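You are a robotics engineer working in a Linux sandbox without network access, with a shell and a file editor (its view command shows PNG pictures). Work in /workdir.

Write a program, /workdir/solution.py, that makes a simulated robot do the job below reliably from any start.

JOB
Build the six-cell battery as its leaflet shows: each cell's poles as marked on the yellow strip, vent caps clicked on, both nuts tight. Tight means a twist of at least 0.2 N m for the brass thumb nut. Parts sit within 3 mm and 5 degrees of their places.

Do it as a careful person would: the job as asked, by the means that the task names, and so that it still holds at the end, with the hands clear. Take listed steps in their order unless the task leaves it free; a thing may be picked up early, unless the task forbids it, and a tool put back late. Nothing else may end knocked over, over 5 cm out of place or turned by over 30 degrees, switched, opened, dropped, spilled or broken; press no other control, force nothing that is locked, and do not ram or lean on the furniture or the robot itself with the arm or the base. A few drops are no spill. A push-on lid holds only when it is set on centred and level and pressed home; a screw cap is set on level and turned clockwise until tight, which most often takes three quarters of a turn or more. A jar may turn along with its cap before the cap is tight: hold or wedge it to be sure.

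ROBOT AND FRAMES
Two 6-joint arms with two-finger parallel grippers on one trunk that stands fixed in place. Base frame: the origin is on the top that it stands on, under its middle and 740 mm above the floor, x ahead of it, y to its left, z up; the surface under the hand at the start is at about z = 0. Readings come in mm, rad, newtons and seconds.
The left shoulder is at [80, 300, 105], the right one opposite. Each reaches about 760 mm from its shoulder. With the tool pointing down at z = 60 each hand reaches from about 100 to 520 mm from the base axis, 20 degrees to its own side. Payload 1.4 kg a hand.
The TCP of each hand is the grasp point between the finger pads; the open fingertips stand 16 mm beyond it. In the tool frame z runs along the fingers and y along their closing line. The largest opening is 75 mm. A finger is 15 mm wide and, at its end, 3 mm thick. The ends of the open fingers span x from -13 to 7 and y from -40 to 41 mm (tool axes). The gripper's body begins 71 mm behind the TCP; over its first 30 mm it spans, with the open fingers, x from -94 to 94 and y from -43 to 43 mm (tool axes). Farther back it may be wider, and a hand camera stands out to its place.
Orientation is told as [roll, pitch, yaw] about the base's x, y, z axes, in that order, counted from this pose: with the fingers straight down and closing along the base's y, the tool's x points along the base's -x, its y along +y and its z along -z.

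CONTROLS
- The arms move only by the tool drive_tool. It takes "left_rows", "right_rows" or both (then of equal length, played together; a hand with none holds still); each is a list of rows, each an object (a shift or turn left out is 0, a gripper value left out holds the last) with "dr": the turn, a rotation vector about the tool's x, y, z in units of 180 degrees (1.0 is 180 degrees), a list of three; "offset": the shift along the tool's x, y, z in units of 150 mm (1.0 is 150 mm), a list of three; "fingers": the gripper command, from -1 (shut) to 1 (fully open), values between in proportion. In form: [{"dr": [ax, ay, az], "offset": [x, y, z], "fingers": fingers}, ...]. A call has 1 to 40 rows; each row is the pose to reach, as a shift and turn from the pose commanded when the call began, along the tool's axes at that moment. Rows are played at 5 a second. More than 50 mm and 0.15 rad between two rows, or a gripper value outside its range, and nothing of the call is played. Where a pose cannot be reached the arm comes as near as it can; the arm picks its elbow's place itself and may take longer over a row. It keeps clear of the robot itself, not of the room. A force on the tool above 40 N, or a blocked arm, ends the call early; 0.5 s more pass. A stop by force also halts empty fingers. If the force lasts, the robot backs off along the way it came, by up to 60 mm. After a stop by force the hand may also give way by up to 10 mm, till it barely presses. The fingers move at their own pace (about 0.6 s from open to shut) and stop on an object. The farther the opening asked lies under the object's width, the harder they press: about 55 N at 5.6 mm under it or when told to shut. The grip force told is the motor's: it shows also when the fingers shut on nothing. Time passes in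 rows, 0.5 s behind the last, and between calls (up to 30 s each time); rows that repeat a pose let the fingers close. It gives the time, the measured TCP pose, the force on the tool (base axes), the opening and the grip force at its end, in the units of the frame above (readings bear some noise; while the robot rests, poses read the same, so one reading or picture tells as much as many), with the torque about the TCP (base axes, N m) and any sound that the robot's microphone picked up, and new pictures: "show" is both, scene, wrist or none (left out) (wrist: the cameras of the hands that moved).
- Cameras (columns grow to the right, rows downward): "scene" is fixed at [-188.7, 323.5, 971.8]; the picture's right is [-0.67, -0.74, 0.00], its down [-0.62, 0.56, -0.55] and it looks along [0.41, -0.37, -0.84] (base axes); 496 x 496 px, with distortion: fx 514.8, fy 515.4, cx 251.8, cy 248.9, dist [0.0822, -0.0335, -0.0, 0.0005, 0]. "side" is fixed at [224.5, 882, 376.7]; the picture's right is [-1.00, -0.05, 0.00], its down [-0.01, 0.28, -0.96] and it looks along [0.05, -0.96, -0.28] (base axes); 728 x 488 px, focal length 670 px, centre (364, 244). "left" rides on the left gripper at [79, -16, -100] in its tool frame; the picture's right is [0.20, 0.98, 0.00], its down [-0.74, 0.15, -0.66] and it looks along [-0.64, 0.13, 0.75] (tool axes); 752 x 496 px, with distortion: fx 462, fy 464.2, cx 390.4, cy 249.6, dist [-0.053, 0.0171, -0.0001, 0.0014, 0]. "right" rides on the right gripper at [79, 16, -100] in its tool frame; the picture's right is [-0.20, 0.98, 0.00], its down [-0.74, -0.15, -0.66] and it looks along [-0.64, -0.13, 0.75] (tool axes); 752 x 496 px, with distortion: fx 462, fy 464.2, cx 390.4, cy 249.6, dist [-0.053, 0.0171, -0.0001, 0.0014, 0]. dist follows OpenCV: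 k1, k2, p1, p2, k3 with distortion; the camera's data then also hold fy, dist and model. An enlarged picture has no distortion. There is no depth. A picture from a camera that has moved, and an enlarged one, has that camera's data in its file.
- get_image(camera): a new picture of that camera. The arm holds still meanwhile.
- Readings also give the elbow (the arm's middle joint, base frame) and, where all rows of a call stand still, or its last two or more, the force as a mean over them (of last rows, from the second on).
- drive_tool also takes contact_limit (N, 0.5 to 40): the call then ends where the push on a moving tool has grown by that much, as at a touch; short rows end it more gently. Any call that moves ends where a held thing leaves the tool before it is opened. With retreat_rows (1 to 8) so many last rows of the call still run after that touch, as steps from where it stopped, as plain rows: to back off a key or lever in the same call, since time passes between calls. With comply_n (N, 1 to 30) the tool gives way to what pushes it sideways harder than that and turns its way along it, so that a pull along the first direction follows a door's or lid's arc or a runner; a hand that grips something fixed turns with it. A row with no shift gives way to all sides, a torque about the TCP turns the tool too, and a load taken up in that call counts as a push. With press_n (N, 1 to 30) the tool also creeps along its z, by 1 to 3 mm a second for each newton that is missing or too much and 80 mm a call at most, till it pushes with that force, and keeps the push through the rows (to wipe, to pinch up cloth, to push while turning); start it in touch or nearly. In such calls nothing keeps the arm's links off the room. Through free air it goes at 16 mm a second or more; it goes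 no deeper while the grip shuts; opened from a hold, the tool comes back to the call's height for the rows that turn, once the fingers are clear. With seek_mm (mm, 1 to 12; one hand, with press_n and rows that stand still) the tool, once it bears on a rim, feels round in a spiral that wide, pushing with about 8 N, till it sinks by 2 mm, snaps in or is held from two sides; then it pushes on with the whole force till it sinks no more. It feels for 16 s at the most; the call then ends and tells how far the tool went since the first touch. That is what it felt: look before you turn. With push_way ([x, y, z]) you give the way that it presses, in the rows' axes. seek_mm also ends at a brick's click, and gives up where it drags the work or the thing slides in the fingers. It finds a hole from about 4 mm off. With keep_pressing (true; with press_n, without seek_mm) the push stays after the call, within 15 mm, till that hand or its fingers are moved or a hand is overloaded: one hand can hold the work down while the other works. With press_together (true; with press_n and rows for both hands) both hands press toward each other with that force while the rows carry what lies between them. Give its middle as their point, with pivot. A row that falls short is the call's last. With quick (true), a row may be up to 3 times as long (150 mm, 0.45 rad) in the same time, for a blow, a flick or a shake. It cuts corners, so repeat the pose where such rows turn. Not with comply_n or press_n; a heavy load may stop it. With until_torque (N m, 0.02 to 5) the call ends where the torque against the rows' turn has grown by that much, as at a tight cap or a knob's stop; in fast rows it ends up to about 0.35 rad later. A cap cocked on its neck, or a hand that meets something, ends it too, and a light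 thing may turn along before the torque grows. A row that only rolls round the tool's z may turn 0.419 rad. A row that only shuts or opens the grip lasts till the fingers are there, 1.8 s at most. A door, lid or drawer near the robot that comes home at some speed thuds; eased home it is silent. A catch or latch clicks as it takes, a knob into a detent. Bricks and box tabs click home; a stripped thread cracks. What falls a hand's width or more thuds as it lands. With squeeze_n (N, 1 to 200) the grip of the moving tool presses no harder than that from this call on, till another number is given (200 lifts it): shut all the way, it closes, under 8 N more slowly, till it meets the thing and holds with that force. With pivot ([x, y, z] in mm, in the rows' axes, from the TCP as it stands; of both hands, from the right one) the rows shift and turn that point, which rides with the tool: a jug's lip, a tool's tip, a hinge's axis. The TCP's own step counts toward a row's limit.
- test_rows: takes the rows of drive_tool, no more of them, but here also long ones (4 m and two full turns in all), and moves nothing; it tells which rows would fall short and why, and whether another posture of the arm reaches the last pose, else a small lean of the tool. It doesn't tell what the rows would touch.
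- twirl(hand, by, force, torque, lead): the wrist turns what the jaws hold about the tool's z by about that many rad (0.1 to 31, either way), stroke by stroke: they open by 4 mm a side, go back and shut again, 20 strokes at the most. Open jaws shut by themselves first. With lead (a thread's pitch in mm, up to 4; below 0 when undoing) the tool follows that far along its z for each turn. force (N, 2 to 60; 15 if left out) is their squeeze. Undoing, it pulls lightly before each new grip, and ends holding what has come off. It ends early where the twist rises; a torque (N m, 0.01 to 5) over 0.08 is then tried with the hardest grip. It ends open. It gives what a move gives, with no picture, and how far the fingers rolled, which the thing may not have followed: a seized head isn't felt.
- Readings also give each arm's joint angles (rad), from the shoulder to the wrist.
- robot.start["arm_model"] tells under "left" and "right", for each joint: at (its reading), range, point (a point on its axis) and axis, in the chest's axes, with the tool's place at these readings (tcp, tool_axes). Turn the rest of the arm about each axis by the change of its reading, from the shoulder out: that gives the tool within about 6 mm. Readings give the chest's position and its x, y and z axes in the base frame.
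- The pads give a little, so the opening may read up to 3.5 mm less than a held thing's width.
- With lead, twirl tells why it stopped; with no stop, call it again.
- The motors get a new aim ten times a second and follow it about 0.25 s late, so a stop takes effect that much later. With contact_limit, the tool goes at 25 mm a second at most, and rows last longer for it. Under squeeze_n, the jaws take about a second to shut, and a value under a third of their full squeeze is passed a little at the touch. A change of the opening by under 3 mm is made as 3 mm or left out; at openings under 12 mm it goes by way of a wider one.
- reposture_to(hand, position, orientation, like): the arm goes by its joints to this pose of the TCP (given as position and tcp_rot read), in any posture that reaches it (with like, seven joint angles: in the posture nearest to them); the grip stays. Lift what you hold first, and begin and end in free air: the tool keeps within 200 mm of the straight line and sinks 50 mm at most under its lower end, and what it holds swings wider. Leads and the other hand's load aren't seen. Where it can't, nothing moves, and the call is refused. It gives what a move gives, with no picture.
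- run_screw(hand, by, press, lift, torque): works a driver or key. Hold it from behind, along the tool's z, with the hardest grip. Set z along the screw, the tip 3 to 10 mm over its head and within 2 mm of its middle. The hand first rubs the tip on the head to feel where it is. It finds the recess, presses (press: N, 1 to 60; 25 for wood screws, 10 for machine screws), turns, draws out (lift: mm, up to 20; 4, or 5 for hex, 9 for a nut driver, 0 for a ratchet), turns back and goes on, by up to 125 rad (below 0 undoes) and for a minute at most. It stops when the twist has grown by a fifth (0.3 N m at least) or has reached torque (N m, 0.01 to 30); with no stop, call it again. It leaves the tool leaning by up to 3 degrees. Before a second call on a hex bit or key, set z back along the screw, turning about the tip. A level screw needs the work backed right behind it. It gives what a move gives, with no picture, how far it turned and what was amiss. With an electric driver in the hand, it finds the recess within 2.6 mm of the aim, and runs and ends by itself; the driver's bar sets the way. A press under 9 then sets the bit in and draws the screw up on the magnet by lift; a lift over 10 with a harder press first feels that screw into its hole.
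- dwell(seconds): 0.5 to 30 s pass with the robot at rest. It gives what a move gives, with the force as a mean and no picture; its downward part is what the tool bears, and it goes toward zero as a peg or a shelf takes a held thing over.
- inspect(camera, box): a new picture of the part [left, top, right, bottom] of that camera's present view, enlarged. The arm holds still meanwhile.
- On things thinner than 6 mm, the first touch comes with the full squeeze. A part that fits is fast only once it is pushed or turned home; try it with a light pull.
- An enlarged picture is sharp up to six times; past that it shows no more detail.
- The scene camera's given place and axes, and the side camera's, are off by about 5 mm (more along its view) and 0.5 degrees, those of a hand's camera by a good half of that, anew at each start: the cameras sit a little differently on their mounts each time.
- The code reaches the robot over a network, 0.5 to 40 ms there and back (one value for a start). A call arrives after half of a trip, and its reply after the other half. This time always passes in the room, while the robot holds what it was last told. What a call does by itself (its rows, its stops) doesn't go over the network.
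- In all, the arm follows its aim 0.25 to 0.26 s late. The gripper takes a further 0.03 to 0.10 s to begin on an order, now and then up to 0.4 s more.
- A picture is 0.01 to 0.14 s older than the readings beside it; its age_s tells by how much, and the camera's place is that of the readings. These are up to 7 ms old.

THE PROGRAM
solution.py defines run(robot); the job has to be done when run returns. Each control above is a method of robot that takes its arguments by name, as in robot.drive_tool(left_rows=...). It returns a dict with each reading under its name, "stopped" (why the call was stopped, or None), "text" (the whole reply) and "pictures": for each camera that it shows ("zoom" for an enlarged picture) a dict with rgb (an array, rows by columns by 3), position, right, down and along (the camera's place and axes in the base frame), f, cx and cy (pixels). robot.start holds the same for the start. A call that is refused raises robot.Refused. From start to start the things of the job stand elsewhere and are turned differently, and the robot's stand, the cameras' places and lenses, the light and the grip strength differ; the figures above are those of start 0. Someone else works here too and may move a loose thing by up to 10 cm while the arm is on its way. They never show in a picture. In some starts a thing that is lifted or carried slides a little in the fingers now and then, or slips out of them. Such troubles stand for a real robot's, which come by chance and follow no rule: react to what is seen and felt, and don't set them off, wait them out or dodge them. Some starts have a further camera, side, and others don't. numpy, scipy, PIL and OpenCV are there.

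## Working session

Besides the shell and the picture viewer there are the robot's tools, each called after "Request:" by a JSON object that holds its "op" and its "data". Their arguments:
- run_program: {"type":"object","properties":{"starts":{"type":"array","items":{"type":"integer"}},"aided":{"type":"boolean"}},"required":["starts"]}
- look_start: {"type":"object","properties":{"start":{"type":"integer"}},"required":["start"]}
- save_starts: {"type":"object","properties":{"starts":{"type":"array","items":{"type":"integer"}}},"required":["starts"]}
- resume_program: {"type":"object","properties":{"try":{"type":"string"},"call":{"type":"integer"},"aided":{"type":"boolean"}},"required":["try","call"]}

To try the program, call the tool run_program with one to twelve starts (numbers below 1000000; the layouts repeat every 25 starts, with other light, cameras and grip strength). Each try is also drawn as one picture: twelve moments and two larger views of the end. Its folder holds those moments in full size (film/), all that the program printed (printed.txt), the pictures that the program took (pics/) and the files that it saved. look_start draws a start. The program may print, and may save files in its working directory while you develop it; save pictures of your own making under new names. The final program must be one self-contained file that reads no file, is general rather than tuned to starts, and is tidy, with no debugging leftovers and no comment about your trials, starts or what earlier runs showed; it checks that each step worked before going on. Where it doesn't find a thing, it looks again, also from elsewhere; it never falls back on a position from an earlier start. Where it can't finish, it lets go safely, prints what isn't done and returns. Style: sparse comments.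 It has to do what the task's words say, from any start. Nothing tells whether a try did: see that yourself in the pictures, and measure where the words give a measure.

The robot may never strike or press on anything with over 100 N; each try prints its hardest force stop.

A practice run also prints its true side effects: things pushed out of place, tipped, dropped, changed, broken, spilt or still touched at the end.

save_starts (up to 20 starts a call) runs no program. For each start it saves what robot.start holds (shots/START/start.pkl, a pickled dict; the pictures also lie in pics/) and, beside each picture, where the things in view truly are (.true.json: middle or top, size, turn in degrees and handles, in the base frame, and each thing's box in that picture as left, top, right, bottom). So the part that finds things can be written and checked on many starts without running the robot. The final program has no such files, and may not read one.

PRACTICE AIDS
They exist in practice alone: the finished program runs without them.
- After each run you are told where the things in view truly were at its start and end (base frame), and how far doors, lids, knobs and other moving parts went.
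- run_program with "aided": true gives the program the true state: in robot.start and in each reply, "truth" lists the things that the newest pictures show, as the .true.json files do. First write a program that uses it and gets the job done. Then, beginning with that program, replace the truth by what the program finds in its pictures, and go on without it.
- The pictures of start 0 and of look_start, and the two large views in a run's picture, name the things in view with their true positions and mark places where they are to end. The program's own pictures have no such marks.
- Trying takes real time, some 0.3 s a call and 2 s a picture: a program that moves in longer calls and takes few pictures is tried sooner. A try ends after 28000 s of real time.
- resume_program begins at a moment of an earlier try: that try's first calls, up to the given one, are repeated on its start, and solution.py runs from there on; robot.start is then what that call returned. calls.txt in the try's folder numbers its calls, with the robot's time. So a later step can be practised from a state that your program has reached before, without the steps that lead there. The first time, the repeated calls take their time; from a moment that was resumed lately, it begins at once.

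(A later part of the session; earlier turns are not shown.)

```bash
cd /workdir && wc -l src/*.py dev/*.py && cat src/10_geometry.py src/20_shapes.py
```

```text
   173 src/10_geometry.py
   252 src/20_shapes.py
   239 src/30_view.py
    91 src/40_belief.py
   167 src/50_arm.py
   267 src/60_world.py
   112 src/70_space.py
   217 src/80_rig.py
   143 src/85_plan.py
   301 src/90_job.py
    34 dev/col1.py
    13 dev/col2.py
    19 dev/dims1.py
    31 dev/dims2.py
    33 dev/dims3.py
    24 dev/e1.py
   141 dev/e10.py
    29 dev/e11.py
    17 dev/e2.py
    18 dev/e3.py
    33 dev/e4.py
    16 dev/e5.py
    14 dev/e6.py
    86 dev/e7.py
    84 dev/e8.py
    11 dev/e9.py
     4 dev/ed.py
    48 dev/ex0.py
    44 dev/ex1.py
    15 dev/fin0.py
    53 dev/fin1.py
   108 dev/hooks.py
    37 dev/kin0.py
    12 dev/leaf.py
    22 dev/lib.py
    13 dev/mont.py
     7 dev/pk.py
    10 dev/plot.py
     7 dev/r_job.py
    32 dev/r_res.py
    10 dev/r_survey.py
    11 dev/t1.py
     7 dev/t10.py
     9 dev/t11.py
    19 dev/t12.py
    11 dev/t13.py
    11 dev/t14.py
     4 dev/t15.py
    21 dev/t16.py
    10 dev/t2.py
    12 dev/t3.py
    26 dev/t4.py
    32 dev/t5.py
    11 dev/t6.py
     7 dev/t7.py
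    26 dev/t8.py
    34 dev/t9.py
    15 dev/tints.py
    13 dev/top.py
   103 dev/v0.py
     9 dev/vs.py
    17 dev/why.py
  3395 total
"""Builds the six-cell battery: cells, vent caps, links, cover and thumb nuts, in the leaflet's order."""
import cv2
import numpy as np

cv2.setNumThreads(1)
X, Y, Z = np.eye(3)
DEG = np.pi / 180


# ---------------------------------------------------------------- geometry

def turn(v):
    return cv2.Rodrigues(np.asarray(v, float))[0]


def turn_of(R):
    return cv2.Rodrigues(np.ascontiguousarray(R[:3, :3]))[0].ravel()


def pose(p=(0, 0, 0), R=None):
    T = np.eye(4)
    T[:3, 3] = p
    if R is not None:
        T[:3, :3] = R
    return T


def flat(x, y, yaw=0.0, z=0.0):
    return pose((x, y, z), turn(Z * yaw))


def yaw_of(T):
    return np.arctan2(T[1, 0] - T[0, 1], T[0, 0] + T[1, 1])


def inv(T):
    return pose(-T[:3, :3].T @ T[:3, 3], T[:3, :3].T)


def move(T, P):
    return np.asarray(P) @ T[:3, :3].T + T[:3, 3]


def carry(T, P):
    """The same points under many poses."""
    return P @ T[..., :3, :3].swapaxes(-1, -2) + T[..., None, :3, 3]


def nudge(v):
    return pose(v[:3], turn(v[3:]))


def nudge_of(T):
    return np.r_[T[:3, 3], turn_of(T)]


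def skew(v):
    return np.array([[0, -v[2], v[1]], [v[2], 0, -v[0]], [-v[1], v[0], 0]])


def adjoint(T):
    """Carries a small nudge in frame T over to the frame that T is given in."""
    A = np.zeros((6, 6))
    A[:3, :3] = A[3:, 3:] = T[:3, :3]
    A[:3, 3:] = skew(T[:3, 3]) @ T[:3, :3]
    return A


def spread(mm, deg):
    return np.diag(np.r_[np.broadcast_to(mm, 3), np.broadcast_to(deg, 3) * DEG] ** 2)


def norm(v):
    return np.linalg.norm(v, axis=-1)


def unit(v):
    return v / (norm(v)[..., None] + 1e-12)


def wrap(a):
    return (a + np.pi) % (2 * np.pi) - np.pi


def lean(T):
    return np.arccos(np.clip(T[2, 2], -1, 1))


def between(at, s, rows):
    return np.array([np.interp(at, s, column) for column in np.transpose(rows)]).T


def square(R):
    u, _, v = np.linalg.svd(R)
    return u @ v


def spin(axis, a):
    """Rotations about one base axis, for an array of angles."""
    R = np.zeros(np.shape(a) + (3, 3))
    i, j = (axis + 1) % 3, (axis + 2) % 3
    R[..., axis, axis] = 1
    R[..., i, i] = R[..., j, j] = np.cos(a)
    R[..., j, i] = np.sin(a)
    R[..., i, j] = -R[..., j, i]
    return R


DOWN = np.diag([-1.0, 1, -1])


class Chain:
    """An arm's kinematics. Joints: slew, shoulder, elbow, wrist pitch, wrist lean, roll."""
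    UPPER, FORE, CRANK, WRIST, OUT = 264.0, 245.0, 60.0, 74.0, 20.0
    TIP = np.array([44.0, 0, 166.25])
    USED = [0, 1, 3, 4, 5, 6]

    def __init__(self, model, chest):
        axis = np.array(model['axis'])[self.USED]
        self.base = np.r_[model['point'][0][:2], round(chest[2])]
        s = np.sign(axis[0, 2])
        self.sign = np.array([s, 1, 1, 1, -s, -s])
        self.zero = np.array([0, 0, 0, 0, np.pi / 2, 0])
        ends = (np.array(model['range'])[self.USED].T - self.zero) * self.sign
        self.low, self.high = ends.min(0), ends.max(0)

    def joints(self, reading):
        return (np.array(reading)[self.USED] - self.zero) * self.sign

    def links(self, q):
        """Shoulder, elbow, wrist pitch and wrist points, and the tool pose."""
        a, b, c, d, e, g = np.moveaxis(q, -1, 0)
        r = np.cumsum([self.OUT + 0 * a, self.UPPER * np.sin(b),
                       self.FORE * np.sin(b + c) - self.CRANK * np.cos(b + c), self.WRIST * np.sin(b + c + d)], 0)
        z = np.cumsum([0 * a, self.UPPER * np.cos(b),
                       self.FORE * np.cos(b + c) + self.CRANK * np.sin(b + c), self.WRIST * np.cos(b + c + d)], 0)
        points = np.stack([r * np.cos(a), r * np.sin(a), z], -1) + self.base
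        T = np.zeros(np.shape(a) + (4, 4))
        T[..., :3, :3] = spin(2, a) @ spin(1, b + c + d - np.pi) @ spin(0, e) @ spin(2, g) @ DOWN
        T[..., :3, 3] = points[3] + T[..., :3, :3] @ self.TIP
        T[..., 3, 3] = 1
        return points, T

    def tool(self, q):
        return self.links(q)[1]

    def jacobian(self, q):
        """The tool's nudge, in its own axes, per joint turn."""
        points, T = self.links(q)
        side = spin(2, q[0])[:, 1]
        axes = np.array([Z, side, side, side, spin(2, q[0]) @ spin(1, q[1:4].sum() - np.pi)[:, 0], -T[:3, 2]])
        arms = T[:3, 3] - np.vstack([self.base, points, points[3]])
        return np.vstack([T[:3, :3].T @ np.cross(axes, arms).T, T[:3, :3].T @ axes.T])

    def solve(self, T):
        """Joint angles for tool poses, and how far (rad) they stay within the joints' ranges."""
        w = T[..., :3, 3] - T[..., :3, :3] @ self.TIP - self.base
        a = np.arctan2(w[..., 1], w[..., 0])
        M = spin(2, -a) @ T[..., :3, :3] @ DOWN
        pitch = np.arctan2(M[..., 0, 2], M[..., 2, 2])
        r = norm(w[..., :2]) - self.OUT + self.WRIST * np.sin(pitch)
        z = w[..., 2] + self.WRIST * np.cos(pitch)
        fore = np.hypot(self.FORE, self.CRANK)
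        cos = (r * r + z * z - self.UPPER ** 2 - fore ** 2) / (2 * self.UPPER * fore)
        bend = np.arccos(np.clip(cos, -1, 1))
        b = np.arctan2(r, z) - np.arctan2(fore * np.sin(bend), self.UPPER + fore * np.cos(bend))
        c = bend + np.arctan2(self.CRANK, self.FORE)
        q = np.stack([a, b, c, pitch + np.pi - b - c, np.arcsin(np.clip(-M[..., 1, 2], -1, 1)),
                      np.arctan2(M[..., 1, 0], M[..., 1, 1])], -1)
        return q, np.minimum(self.room(q), 2 * (1.005 - cos))

    def room(self, q):
        return np.minimum(q - self.low, self.high - q).min(-1)


# ---------------------------------------------------------------- the parts' shapes (mm)

WOOD, BLUE, STRIP, RED, BLACK, CREAM, STEEL, ORANGE, COPPER, YELLOW, BRASS, CLEAR, DARK, MARK, PAPER, FINGER = range(16)

PITCH, FLOOR, RIM, STUD, STUD_TOP = 42.0, 7.6, 45.5, 143.0, 143.0
LID, COLLAR, NOZZLE, POST_TOP, POST = 90.0, 93.0, 96.3, 105.0, 17.5
LINK_TOP, PLATE = 23.0, 5.0


class Shape:
    """A part's solids, and sample points on the edges that show in a picture."""

    def __init__(self, step):
        self.step, self.boxes, self.rods, self.edges = step, [], [], []

    def _add(self, P, along, n1, n2, radius, inner, outer, hint):
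        rows = [np.broadcast_to(np.asarray(v, float), P.shape) for v in (along, n1, n2, hint)]
        self.edges.append(np.c_[P, *rows, np.tile([radius, inner, outer], (len(P), 1))])

    def _dots(self, a, b):
        a, b = np.asarray(a, float), np.asarray(b, float)
        n = max(1, round(norm(b - a) / self.step))
        return a + ((np.arange(n) + 0.5) / n)[:, None] * (b - a), unit(b - a)

    def corner(self, a, b, n1, n2, stuff, radius=0.0):
        self._add(*self._dots(a, b), n1, n2, radius, stuff, -1, np.add(n1, n2))

    def border(self, a, b, face, inner, outer, outward):
        self._add(*self._dots(a, b), face, face, 0, inner, outer, outward)

    def solid(self, lo, hi, stuff):
        self.boxes.append(np.r_[np.minimum(lo, hi), np.maximum(lo, hi), stuff])

    def box(self, lo, hi, stuff, radius=0.0, without=(), solid=True):
        """without: outward normals of the faces that lie against something and have no edges."""
        ends = np.array([np.minimum(lo, hi) + radius, np.maximum(lo, hi) - radius])
        if solid:
            self.solid(ends[0] - 0.5 * radius, ends[1] + 0.5 * radius, stuff)
        for k in range(3):
            i, j = (k + 1) % 3, (k + 2) % 3
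            for si, sj in ((0, 0), (0, 1), (1, 0), (1, 1)):
                n1, n2 = np.eye(3)[i] * (2 * si - 1), np.eye(3)[j] * (2 * sj - 1)
                if not any(n1 @ w > 0.5 or n2 @ w > 0.5 for w in without):
                    e = ends.copy()
                    e[:, i], e[:, j] = ends[si, i], ends[sj, j]
                    self.corner(e[0], e[1], n1, n2, stuff, radius)

    def _round(self, r, face):
        n = int(np.clip(2 * np.pi * r / self.step * 1.5, 8, 36))
        u = np.roll(np.abs(face), 1)
        t = np.arange(n)[:, None] * 2 * np.pi / n
        out = np.cos(t) * u + np.sin(t) * np.cross(face, u)
        return out, np.cross(face, out)

    def disc(self, centre, r, face, inner, outer, hole=False):
        out, along = self._round(r, face)
        self._add(centre + r * out, along, face, face, 0, inner, outer, -out if hole else out)

    def rim(self, centre, r, face, stuff, radius=0.0):
        out, along = self._round(r, face)
        self._add(centre + (r - radius) * out - radius * face, along, face, out, radius, stuff, -1, face + out)

    def rod(self, x, y, z0, z1, r, stuff, sides=True):
        self.rods.append([x, y, z0, z1, r, stuff])
        for s in (-1, 1) if sides else ():
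            self._add(*self._dots((x, y, z0), (x, y, z1)), 0, 0, s * r, stuff, -1, 0)

    def done(self, key):
        self.key = np.array(key, float)
        self.boxes = np.array(self.boxes, np.float32).reshape(-1, 7)
        self.rods = np.array(self.rods, np.float32).reshape(-1, 6)
        self.edges = np.vstack(self.edges)
        r = self.rods
        self.hull = np.vstack([self.boxes[:, :6], np.c_[r[:, :2] - r[:, 4:5], r[:, 2], r[:, :2] + r[:, 4:5], r[:, 3]]])
        self.lo, self.hi = self.hull[:, :3].min(0), self.hull[:, 3:].max(0)
        self.middle, self.size = (self.lo + self.hi) / 2, norm(self.hi - self.lo) / 2
        lines = [np.linspace(a, b, 2 + int((b - a) / 27)) for a, b in zip(self.lo, self.hi)]
        self.bulk = np.stack(np.meshgrid(*lines), -1).reshape(-1, 3)
        return self

    def cast(self, eye, rays, shrink=0.25):
        """How far along each ray the part is first hit, and the stuff there."""
        eye, d = eye.astype(np.float32), rays.astype(np.float32) + np.float32(1e-9)
        b, r = self.boxes, self.rods
        near, far = np.float32(0), np.float32(np.inf)
        for k in range(3):
            t0, t1 = (b[:, k] + shrink - eye[k]) / d[:, k, None], (b[:, k + 3] - shrink - eye[k]) / d[:, k, None]
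            near, far = np.maximum(near, np.minimum(t0, t1)), np.minimum(far, np.maximum(t0, t1))
        hits = np.where(near < far, near, np.inf)
        e = eye[:2] - r[:, :2]
        a = (d[:, :2] ** 2).sum(1)[:, None]
        mid = -(d[:, :2] @ e.T) / a
        off = d[:, :1] * e[:, 1] - d[:, 1:2] * e[:, 0]
        half = np.sqrt(np.maximum(a * (r[:, 4] - shrink) ** 2 - off ** 2, 0)) / a
        t0, t1 = (r[:, 2] + shrink - eye[2]) / d[:, 2:], (r[:, 3] - shrink - eye[2]) / d[:, 2:]
        near, far = np.maximum(mid - half, np.minimum(t0, t1)), np.minimum(mid + half, np.maximum(t0, t1))
        hits = np.c_[hits, np.where((near < far) & (near > 0), near, np.inf)]
        return hits.min(1), np.r_[b[:, 6], r[:, 5]].astype(int)[hits.argmin(1)]

    def outline(self, eye):
        """Edge points that face the eye: place, direction, way out, stuff inside and outside (-1: behind)."""
        E = self.edges
        P, along, n1, n2, hint, radius = E[:, :3], E[:, 3:6], E[:, 6:9], E[:, 9:12], E[:, 12:15], E[:, 15]
        view = unit(P - eye)
        out = unit(np.cross(along, view))
        side = ~hint.any(1)
        out *= np.where(side, np.sign(radius), np.where((out * hint).sum(1) < 0, -1, 1))[:, None]
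        f1, f2 = (n1 * view).sum(1) < 0, (n2 * view).sum(1) < 0
        inner, outer = E[:, 16].astype(int), E[:, 17].astype(int)
        crease = f1 & f2 & (outer < 0)
        keep = (f1 | f2 | side) & ~(crease & (radius > 0.6)) & (norm(np.cross(along, view)) > 0.15)
        keep &= (outer < 0) | ((n1 * view).sum(1) < -0.2)
        P = P + np.abs(radius)[:, None] * np.where(crease[:, None], unit(hint), out)
        return P[keep], along[keep], out[keep], inner[keep], np.where(crease, inner, outer)[keep]


def cell_shape():
    s = Shape(3.0)
    s.box((-16, -26, 0), (16, 26, 78), CREAM, 1.5, [Z])
    s.box((-16, -10, 78), (16, 10, LID), CREAM, 0.5, [Y, -Y, -Z])
    s.rod(0, 0, LID, NOZZLE - 2, 4.5, CREAM, False)
    s.rod(0, 0, LID, NOZZLE, 3.0, CREAM, False)
    s.disc((0, 0, NOZZLE), 2.5, Z, DARK, CREAM)
    for k, stuff in ((-1, RED), (1, BLACK)):
        s.box((-16, 10 * k, 78), (16, 26 * k, LID), stuff, 0.5, [-k * Y, -Z])
        s.border((-16, 10 * k, LID), (16, 10 * k, LID), Z, stuff, CREAM, -k * Y)
        s.border((-16, 26 * k, 78.2), (16, 26 * k, 78.2), k * Y, stuff, CREAM, -Z)
        for j in (-1, 1):
            s.border((16 * j, 10 * k, 78), (16 * j, 10 * k, LID), j * X, stuff, CREAM, -k * Y)
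            s.border((16 * j, 10 * k, 78.2), (16 * j, 26 * k, 78.2), j * X, stuff, CREAM, -Z)
        s.rod(0, POST * k, LID, COLLAR, 6, stuff, False)
        s.rod(0, POST * k, COLLAR, 100.5, 3.5, STEEL)
        s.rod(0, POST * k, 100.5, POST_TOP, 2.2, STEEL, False)
        s.rim((0, POST * k, POST_TOP), 2, Z, STEEL)
    return s.done((0, -18, 88))


def carrier_shape():
    s = Shape(5.0)
    half, wide = 126.4, 31.4
    s.box((-156, -40, 1.5), (156, 40, FLOOR), BLUE, 0.5, [-Z])
    s.box((-half, -wide, FLOOR), (half, wide, RIM), BLUE, 0, [-Z], False)
    for k in (-1, 1):
        s.solid((-half, wide * k, FLOOR), (half, 26.6 * k, 42.5), BLUE)
        s.solid((-half, wide * k, FLOOR), (half, 30 * k, RIM - 0.5), BLUE)
        s.rod(STUD * k, 0, 12, STUD_TOP - 1.5, 2.9, STEEL)
        s.rim((STUD * k, 0, STUD_TOP), 2, Z, STEEL)
    for i in range(7):
        x = (i - 3) * PITCH
        s.solid((max(x - 4.4, -half), -27, FLOOR), (min(x + 4.4, half), 27, 42.5), BLUE)
    for i in range(6):
        x = (i - 2.5) * PITCH
        for k in (-1, 1):
            s.corner((x + 16.6 * k, -23, 41.5), (x + 16.6 * k, 23, 41.5), -k * X, Z, BLUE)
            s.corner((x - 13, 26.6 * k, 41.5), (x + 13, 26.6 * k, 41.5), -k * Y, Z, BLUE)
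    return s.done((0, 0, 25))


def link_shape():
    s = Shape(1.5)
    s.box((-29, -7, 0), (29, 7, 3.7), COPPER)
    s.box((-11.9, -6.9, 2.5), (11.9, 6.9, LINK_TOP), ORANGE, 1.5, [-Z])
    for k in (-1, 1):
        s.disc((PITCH / 2 * k, 0, 3.7), 4.3, Z, COPPER, -2, hole=True)
    return s.done((0, 0, 12))


def cap_shape():
    s = Shape(1.2)
    s.rod(0, 0, 5, 14.5, 7.9, YELLOW)
    s.rod(0, 0, 0, 15.7, 7.5, YELLOW, False)
    s.rim((0, 0, 16.1), 7.9, Z, YELLOW, 1.6)
    s.rim((0, 0, 0), 7.5, -Z, YELLOW)
    s.disc((0, 0, 16.1), 0.9, Z, DARK, YELLOW)
    return s.done((0, 0, 9))


def nut_shape():
    s = Shape(1.5)
    s.rod(0, 0, 5.5, 15.5, 12.8, BRASS)
    s.rod(0, 0, 0, 5.5, 7, BRASS, False)
    s.rim((0, 0, 16), 12.5, Z, BRASS)
    s.rim((0, 0, 5), 12.5, -Z, BRASS)
    s.disc((0, 0, 16), 3.1, Z, DARK, BRASS)
    return s.done((0, 0, 11))


def cover_shape():
    s = Shape(3.0)
    s.box((-49.8, -7.5, 24), (49.8, 7.5, 40), BLACK, 2.0)
    for k in (-1, 1):
        s.box((36.2 * k, -7.4, PLATE - 1), (49.8 * k, 7.4, 25), BLACK, 1.0, [Z, -Z])
        s.disc((STUD * k, 0, PLATE), 4.2, Z, CLEAR, -2, hole=True)
    s.step = 7.0
    s.box((-156, -28, 0), (156, 28, PLATE), CLEAR)
    return s.done((0, 0, 27))


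def leaflet_shape():
    s = Shape(10.0)
    s.box((0, -215.5, 0), (2, 215.5, 305), PAPER)
    return s.done((0, 0, 152))


SHAPES = dict(carrier=carrier_shape(), cell=cell_shape(), cap=cap_shape(), link=link_shape(),
              cover=cover_shape(), nut=nut_shape(), leaflet=leaflet_shape())

# One finger, y counted from its inner face: the outline that its camera sees, and two convex pieces that hold it.
FINGER_LINE = np.array([(6.2, 22.5, -47.6), (6.1, 7.7, -11.5), (5.9, 2.6, 16), (5.9, 0.1, 16), (-4.9, 0.1, 16),
                        (-17.3, 0.15, 2.5), (-51.9, 2.4, -36.1)])
FINGER_PIECES = [np.array([(6, 0, 16), (6, 2.7, 16), (-5, 0, 16), (-5, 2.7, 16), (6, 0, -12), (6, 7.8, -12), (-30, 0, -12),
                           (-30, 3, -12)]),
                 np.array([(6, 0, -11), (6, 7.7, -11), (-30, 0, -11), (6, 23, -48), (6, 0, -48), (-62, 1, -48), (6, 25, -80),
                           (6, 0, -80), (-80, 1, -70), (-60, 20, -70)])]


def finger_shape(opening):
    s = Shape(1.5)
    s.solid((0, 0, -200), (1, 1, -199), BLACK)
    for side in (-1, 1):
        line = (FINGER_LINE + (0, opening / 2, 0)) * (1, side, 1)
        for a, b, out in zip(line, line[1:], (Y * side, Y * side, Z, -X, -X, -X)):
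            s.border(a, b, unit(X - Z), FINGER, WOOD, out)
    return s.done((0, 0, 0))


def camera_mount(side):
    R = np.array([[0.2029, -0.7386, -0.6429], [0.9792, 0.153, 0.1332], [0, -0.6565, 0.7543]])
    return pose((78.65, -16.35 * side, -99.7), square(np.diag([1, side, 1]) @ R @ np.diag([side, 1, 1])))


def beads(*stops):
    """Balls (x, y, z, radius) strung closely along a line of such balls."""
    stops = np.array(stops, float)
    counts = [int(norm(b[:3] - a[:3]) / (a[3] + b[3] + 3) * 1.4) + 1 for a, b in zip(stops, stops[1:])]
    return np.vstack([np.linspace(a, b, n, endpoint=False) for a, b, n in zip(stops, stops[1:], counts)] + [stops[-1]])


FINGER_BALLS = np.vstack([beads((4.5, 1.4, 14.6, 1.5), (2.5, 4, -11, 4), (-3, 13, -52, 12)),
                          beads((-3.5, 1.4, 14.6, 1.5), (-15, 2.3, 1.5, 2.5), (-46, 5, -35, 5), (-76, 11, -60, 11)),
                          beads((-6, 3, -2, 3), (-28, 12, -50, 12)), [(-50, 12, -56, 11)]])


def hand_balls(side):
    rails = [beads((x, -34, -74, 15), (x, 34, -74, 15)) for x in (-76, -44, -12)]
    return np.vstack(rails + [beads((-44, 0, -105, 34), (-44, 0, -190, 34)), [(-78, 0, -98, 20)],
                              beads((-5, -4 * side, -120, 11), (62, -14 * side, -110, 10)), [(85, -17 * side, -107, 21)]])


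POLE_BALLS = beads((-2, 0, 15, 60), (-5, 0, 85, 44), (-150, 0, 620, 32))
```

```bash
cd /workdir && cat src/30_view.py src/40_belief.py
```

```text
# ---------------------------------------------------------------- pictures

TABLE_RGB = np.array([200.0, 160, 100])
# Colours of each stuff once the table reads TABLE_RGB: log red/green, log green/blue, log brightness, and their spreads.
COLOURS = {
    WOOD: [(.215, .45, 0, .03, .06, .3)],
    BLUE: [(-.27, -.19, -.8, .09, .08, .45)],
    STRIP: [(.28, 1.3, -.5, .06, .3, .3)],
    RED: [(1.17, .22, -.45, .2, .13, .3), (.7, .12, -.25, .15, .08, .25), (.98, .38, -1.05, .13, .09, .2)],
    BLACK: [(.05, .08, -1.1, .05, .06, .33), (.17, .28, -1.3, .06, .1, .27)],
    CREAM: [(.07, .23, .2, .035, .05, .25), (.17, .39, -.1, .04, .06, .3)],
    STEEL: [(.08, .13, -.3, .08, .09, .45), (.2, .33, -.45, .06, .06, .25)],
    ORANGE: [(.76, 1.0, -.35, .07, .22, .3), (.58, .52, -.2, .07, .1, .25), (.87, .92, -1.1, .09, .14, .2)],
    COPPER: [(.6, .62, -.6, .1, .16, .3), (.37, .42, -.3, .06, .07, .35), (.75, .78, -1.2, .07, .1, .2)],
    YELLOW: [(.25, 1.6, -.2, .055, .3, .32), (.12, .9, .15, .035, .1, .15), (.35, 1.6, -.7, .05, .28, .25)],
    BRASS: [(.35, 1.1, -.8, .08, .22, .4), (.24, .95, .1, .06, .13, .25), (.5, 1.3, -.8, .05, .16, .25)],
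    CLEAR: [(.1, .22, 0, .04, .06, .3)],
    DARK: [(.15, .3, -1.4, .2, .4, .45)],
    MARK: [(1.1, .3, -.7, .25, .2, .35), (.15, .25, -1.5, .12, .2, .4)],
    PAPER: [(.03, .06, .2, .035, .05, .25)],
    FINGER: [(.13, .25, -1.15, .07, .12, .25)],
}


def tint(rgb):
    v = np.log(rgb + 10.0)
    return np.stack([v[..., 0] - v[..., 1], v[..., 1] - v[..., 2], np.log((rgb.mean(-1) + 10) / 163)], -1)


def colour_table():
    shades = tint(np.indices((64, 64, 80)).reshape(3, -1).T[:, ::-1] * 4 + 2.0).astype(np.float32)
    table = np.zeros((len(COLOURS), len(shades)), np.float32)
    for stuff, blobs in COLOURS.items():
        for blob in np.array(blobs, np.float32):
            far = (((shades - blob[:3]) / blob[3:]) ** 2).sum(1)
            table[stuff] = np.maximum(table[stuff], 1 / (1 + (far / 7) ** 3))
    return table, shades[:, 2].copy()


LIKENESS, BRIGHTNESS = colour_table()
SHADE = np.array([blobs[0][2] for blobs in COLOURS.values()], np.float32)


def table_colour(rgb, before):
    """The bare table's colour in a picture; the earlier value where too little of it shows."""
    px = cv2.blur(rgb, (3, 3))[::6, ::6].reshape(-1, 3).astype(float)
    t = tint(px * (1 if before is None else TABLE_RGB / before))
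    if before is None:
        near = (abs(t[:, 0] - 0.25) < 0.17) & (abs(t[:, 1] - 0.6) < 0.27)
        near &= t[:, 2] > np.percentile(t[near, 2] if near.any() else t[:, 2], 30)
    else:
        near = (abs(t[:, 0] - 0.22) < 0.06) & (abs(t[:, 1] - 0.47) < 0.12) & (t[:, 2] > -0.8)
    if near.mean() < 0.04:
        return TABLE_RGB if before is None else before
    return np.median(px[near], 0)


class View:
    """A picture without distortion, its colours levelled by the table's."""

    def __init__(self, shot, wood, fixed=False):
        rgb, self.fixed = np.ascontiguousarray(shot['rgb']), fixed
        self.given = pose(shot['position'], square(np.c_[shot['right'], shot['down'], shot['along']]))
        self.focal = np.array([shot['f'], shot.get('fy', shot['f'])])
        self.centre = np.array([shot['cx'], shot['cy']]) - 0.5
        self.size = np.array(rgb.shape[1::-1])
        self.clear = np.ones(rgb.shape[:2], np.uint8)
        if shot.get('dist') is not None:
            K = np.c_[np.r_[np.diag(self.focal), [[0, 0]]], np.r_[self.centre, 1]]
            grid = cv2.initUndistortRectifyMap(K, np.array(shot['dist'], float), None, K, rgb.shape[1::-1], cv2.CV_32F)
            rgb = cv2.remap(rgb, *grid, cv2.INTER_CUBIC, borderMode=cv2.BORDER_REPLICATE)
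            self.clear = cv2.remap(self.clear, *grid, cv2.INTER_NEAREST)
        self.clear[[0, 1, -2, -1]] = self.clear[:, [0, 1, -2, -1]] = 0
        self.wood = table_colour(rgb, wood)
        self.rgb = cv2.GaussianBlur(rgb.astype(np.float32) * np.float32(TABLE_RGB / self.wood), (0, 0), 0.7)
        c = np.minimum(self.rgb * 0.25, [79, 63, 63]).astype(np.int32)
        self.code = (c[..., 2] * 64 + c[..., 1]) * 80 + c[..., 0]

    def pixels(self, P):
        return P[..., :2] / np.maximum(P[..., 2:], 1) * self.focal + self.centre

    def rays(self, uv):
        x = (uv - self.centre) / self.focal
        return unit(np.concatenate([x, np.ones_like(x[..., :1])], -1))

    def at(self, layer, uv):
        u = np.clip(uv[..., 0] + 0.5, 0, self.size[0] - 1).astype(np.int32)
        v = np.clip(uv[..., 1] + 0.5, 0, self.size[1] - 1).astype(np.int32)
        return layer[v, u]

    def like(self, stuff):
        return LIKENESS[stuff][self.code]

    def hide(self, P, margin=0, layer=None):
        """Takes the outline of these points (camera frame) out of the picture."""
        P = P[P[:, 2] > 8]
        if len(P) > 2:
            hull = cv2.convexHull(np.clip(self.pixels(P), -5000, 5000).astype(np.int32))
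            layer = self.clear if layer is None else layer
            cv2.fillConvexPoly(layer, hull, 0)
            if margin:
                cv2.polylines(layer, [hull], True, 0, 2 * margin)

    def hide_balls(self, P, radii):
        for (u, v), z, r in zip(self.pixels(P), P[:, 2], radii):
            if z > 60 and abs(u) + abs(v) < 9000:
                cv2.circle(self.clear, (int(u), int(v)), int(r * self.focal[0] / z), 0, -1)

    def spots(self, weight, least):
        """Middles and areas of the patches where the weight is high."""
        _, _, stats, middles = cv2.connectedComponentsWithStats(np.uint8(weight > 0.5) & self.clear)
        big = np.nonzero(stats[1:, 4] >= least)[0] + 1
        return middles[big], stats[big, 4]


# ---------------------------------------------------------------- fitting a shape to a picture

RANDOM = np.random.default_rng(0).standard_normal((1500, 6))


class Outline:
    """The edge points of a part that a camera can see. T and the others' poses are in the camera's frame."""

    def __init__(self, view, shape, T, others, most=260, cut=True):
        eye = inv(T)[:3, 3]
        P, along, out, inner, outer = shape.outline(eye)
        self.whole = len(P)
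        Pc = move(T, P)
        keep = np.nonzero((Pc[:, 2] > 25) & (view.at(view.clear, view.pixels(Pc)) >= cut))[0]
        if len(keep) > 2 * most:
            keep = keep[np.argsort(RANDOM[keep % 1500, 0])[:2 * most]]
        P, along, out, inner, outer, Pc = (a[keep] for a in (P, along, out, inner, outer, Pc))
        far = norm(Pc)
        gap = np.maximum(2 * far / view.focal[0], 0.5)[:, None] * (out @ T[:3, :3].T)
        rays = unit(np.r_[Pc, Pc + gap])
        depth, stuff = shape.cast(eye, rays @ T[:3, :3])
        hidden = depth[:len(P)] < far - 1.5
        for other, To in others:
            middle = move(To, other.middle)
            if (norm(np.cross(rays, middle)) < other.size).any():
                d, s = other.cast(inv(To)[:3, 3], rays @ To[:3, :3], 0)
                hidden |= np.minimum(d[:len(P)], d[len(P):]) < far - 1.5
                depth, stuff = np.minimum(d, depth), np.where(d < depth, s, stuff)
        behind = np.where(np.isfinite(depth), stuff, WOOD)[len(P):]
        seen = np.nonzero(~hidden)[0]
        self.share = len(seen) / max(len(P), 1) * min(1, len(P) / min(self.whole, 2 * most))
        seen = seen[np.argsort(RANDOM[seen, 1])[:most]]
        self.P, self.along, self.out, self.inner = P[seen], along[seen], out[seen], inner[seen]
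        self.outer = np.where(outer < 0, behind, outer)[seen]

    def project(self, view, T):
        """Pixels, outward normals in the picture, and the pixels' change per nudge of the part."""
        Pc, R = move(T, self.P), T[:3, :3]
        z = np.maximum(Pc[:, 2], 10)[:, None, None]
        D = (R[:2] - Pc[:, :2, None] / z * R[2]) * view.focal[:, None] / z
        t = (D @ self.along[:, :, None])[..., 0]
        n = unit(t[:, ::-1] * [1, -1])
        n *= np.sign((n * (D @ self.out[:, :, None])[..., 0]).sum(1))[:, None]
        return view.pixels(Pc), n, np.concatenate([D, np.cross(self.P[:, None], D)], 2)

    def match(self, view, uv, n, width):
        """How well the colours on both sides of the edges agree with the part's, for many placings at once."""
        inside, outside = view.at(view.code, uv - min(width, 3) * n), view.at(view.code, uv + width * n)
        a = LIKENESS[self.inner, inside]
        step = a - LIKENESS[self.inner, outside]
        step += 0.5 * (LIKENESS[self.outer, outside] - LIKENESS[self.outer, inside])
        drop = np.clip(SHADE[self.inner] - SHADE[self.outer], -1, 1)
        step += drop * np.clip(1.5 * (BRIGHTNESS[inside] - BRIGHTNESS[outside]), -0.7, 0.7)
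        weight = np.where(np.isin(self.inner, (CREAM, STEEL, CLEAR)), 0.5, 1)
        return (np.where(view.at(view.clear, uv), 0.6 * a + step, 0.6) * weight).mean(-1)

    def edges(self, view, uv, n, reach):
        """Where along each normal the picture has a fitting edge, and how sure that is."""
        s = np.arange(-reach - 2, reach + 2.01, 0.5)
        grid = (uv[:, None] + s[:, None] * n[:, None]).astype(np.float32)
        rgb = cv2.remap(view.rgb, grid, None, cv2.INTER_LINEAR, borderMode=cv2.BORDER_REPLICATE)
        d = rgb[:, 3:] - rgb[:, :-3]
        slope = norm(d + 1.2 * (d - d.mean(-1, keepdims=True)))
        slope = (slope[:, 1:] + slope[:, :-1]) / 2
        left, mid, right = slope[:, 1:-3], slope[:, 2:-2], slope[:, 3:-1]
        strength = (mid / (rgb[:, 4:-4].mean(-1) + 25)) ** 2
        like = LIKENESS[self.inner[:, None], view.at(view.code, grid)]
        differs = (self.inner != self.outer)[:, None]
        sure = strength / (strength + 0.012) * (0.2 + 0.8 * like[:, :-8]) * (1 - 0.5 * differs * like[:, 8:])
        sure *= (mid >= left) & (mid > right) & (view.at(view.clear, grid[:, 4:-4]) > 0)
        k = np.arange(len(uv)), np.argmax(sure * np.exp(-(s[4:-4] / reach) ** 2), 1)
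        bend = np.maximum(2 * mid[k] - left[k] - right[k], 1e-6)
        return s[4:-4][k[1]] + np.clip(0.25 * (right[k] - left[k]) / bend, -0.3, 0.3), sure[k], like[k]


def search(view, line, T, cov):
    """The likeliest nudge by the colours alone, from draws that close in on it."""
    uv, n, J = line.project(view, T)
    info, mean, size = np.linalg.inv(cov), np.zeros(6), np.ptp(uv, axis=0).min()
    for count in (1500, 600, 400, 400, 400, 400):
        blur = np.sqrt(np.einsum('nij,jk,nik->n', J, cov, J).mean() / 2)
        if blur < 1.3:
            break
        draws = mean + 1.3 * np.r_[[[0] * 6], RANDOM[:count]] @ np.linalg.cholesky(cov).T
        spots = np.float32(uv) + (np.float32(draws) @ np.float32(J.reshape(-1, 6).T)).reshape(len(draws), -1, 2)
        score = line.match(view, spots, np.float32(n), np.clip(0.4 * blur, 1.5, max(size / 5, 1.5)))
        best = draws[np.argsort(((draws @ info) * draws).sum(1) * 0.006 - score)[:25]]
        share = unit(np.arange(25.0, 0, -1)) ** 2
        mean = share @ best
        cov = 0.8 * (best - mean).T * share @ (best - mean) + 0.06 * cov
    return mean


class Fit:
    """A part's pose in a picture, from a guess T and its covariance. shift is the nudge from the guess."""

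    def __init__(self, view, shape, T, cov, others=()):
        self.T, self.shift, self.info, self.score, self.count, self.share = T, np.zeros(6), np.zeros((6, 6)), 0, 0, 0
        self.surprise = 0
        line = Outline(view, shape, T, others, 150)
        if len(line.P) < 12:
            return
        prior, self.shift = np.linalg.inv(cov), search(view, line, T, cov)
        for reach in (6, 4, 3, 2, 2):
            self.T = T @ nudge(self.shift)
            if reach > 2:
                line = Outline(view, shape, self.T, others)
            self.count, self.share = len(line.P), line.share
            if self.count < 12:
                return
            uv, n, J = line.project(view, self.T)
            off, sure, like = line.edges(view, uv, n, reach)
            J, step = (n[:, None] @ J)[:, 0], np.zeros(6)
            for _ in range(4):
                miss = off - J @ step
                w = sure / (1 + (miss / (0.3 * reach)) ** 2) * min(1, 60 / self.count) / 0.4
                self.info = J.T * w @ J
                step = np.linalg.solve(self.info + prior, J.T @ (w * off) - prior @ self.shift)
            self.shift = self.shift + step
        self.T, self.line, self.hit = T @ nudge(self.shift), line, np.minimum(2 * sure, 1) * (abs(miss) < 1.2)
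        self.score = (self.hit * (0.3 + 0.7 * like)).mean()
        self.surprise = self.shift @ prior @ self.shift


# ---------------------------------------------------------------- what is believed, and how firmly

class Guess:
    """A pose, and how a nudge of it follows from the belief's unknowns."""

    def __init__(self, T, A):
        self.T, self.A = T, A

    def __matmul__(self, other):
        if isinstance(other, Guess):
            return Guess(self.T @ other.T, adjoint(inv(other.T)) @ self.A + other.A)
        return Guess(self.T @ other, adjoint(inv(other)) @ self.A)

    def inv(self):
        return Guess(inv(self.T), -adjoint(self.T) @ self.A)


class Belief:
    """A Kalman filter over the cameras' places, the arms' errors and the parts' poses."""
    SIZE = 300

    def __init__(self):
        self.P, self.unknowns, self.free = np.zeros((self.SIZE, self.SIZE)), [], list(range(self.SIZE))

    def cov(self, guess):
        return guess.A @ self.P @ guess.A.T

    def learn(self, guess, shift, info, blur):
        """Takes in a fit that was made under the guess's covariance plus blur."""
        gain = self.P @ guess.A.T
        S = guess.A @ gain + blur
        step = gain @ np.linalg.solve(S, shift)
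        self.P -= gain @ np.linalg.solve(np.eye(len(S)) + info @ S, info) @ gain.T
        self.P = (self.P + self.P.T) / 2
        for unknown in self.unknowns:
            unknown.shift(step[unknown.at])

    def measure(self, guess, miss, noise):
        """Takes in a direct reading of what the guess's rows stand for."""
        S, info = self.cov(guess) + 1e-6 * np.eye(len(miss)), np.diag(np.asarray(noise, float) ** -2)
        self.learn(guess, S @ np.linalg.solve(S + np.linalg.inv(info), miss), info, 1e-6 * np.eye(len(miss)))


class Numbers:
    def __init__(self, belief, cov):
        self.belief, self.value = belief, np.zeros(len(cov))
        self.at, belief.free = belief.free[:len(cov)], belief.free[len(cov):]
        self.A = np.eye(belief.SIZE)[self.at]
        belief.unknowns.append(self)
        self.loosen(cov)

    def shift(self, step):
        self.value = self.value + step

    def loosen(self, cov):
        self.belief.P[np.ix_(self.at, self.at)] += cov

    def fade(self, keep):
        self.belief.P[self.at] *= keep
        self.belief.P[:, self.at] *= keep
        self.value = self.value * keep

    def drop(self):
        self.fade(0)
        self.belief.unknowns.remove(self)
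        self.belief.free = self.belief.free + self.at


class Frame(Numbers):
    def __init__(self, belief, T, cov):
        super().__init__(belief, cov)
        self.T = T

    def shift(self, step):
        self.T = self.T @ nudge(step)

    def guess(self):
        return Guess(self.T, self.A)

    def become(self, guess):
        P = self.belief.P
        P[self.at] = guess.A @ P
        P[:, self.at] = P @ guess.A.T
        self.T = pose(guess.T[:3, 3], square(guess.T[:3, :3]))

    def restart(self, T, cov):
        self.fade(0)
        self.loosen(cov)
        self.T = T
```

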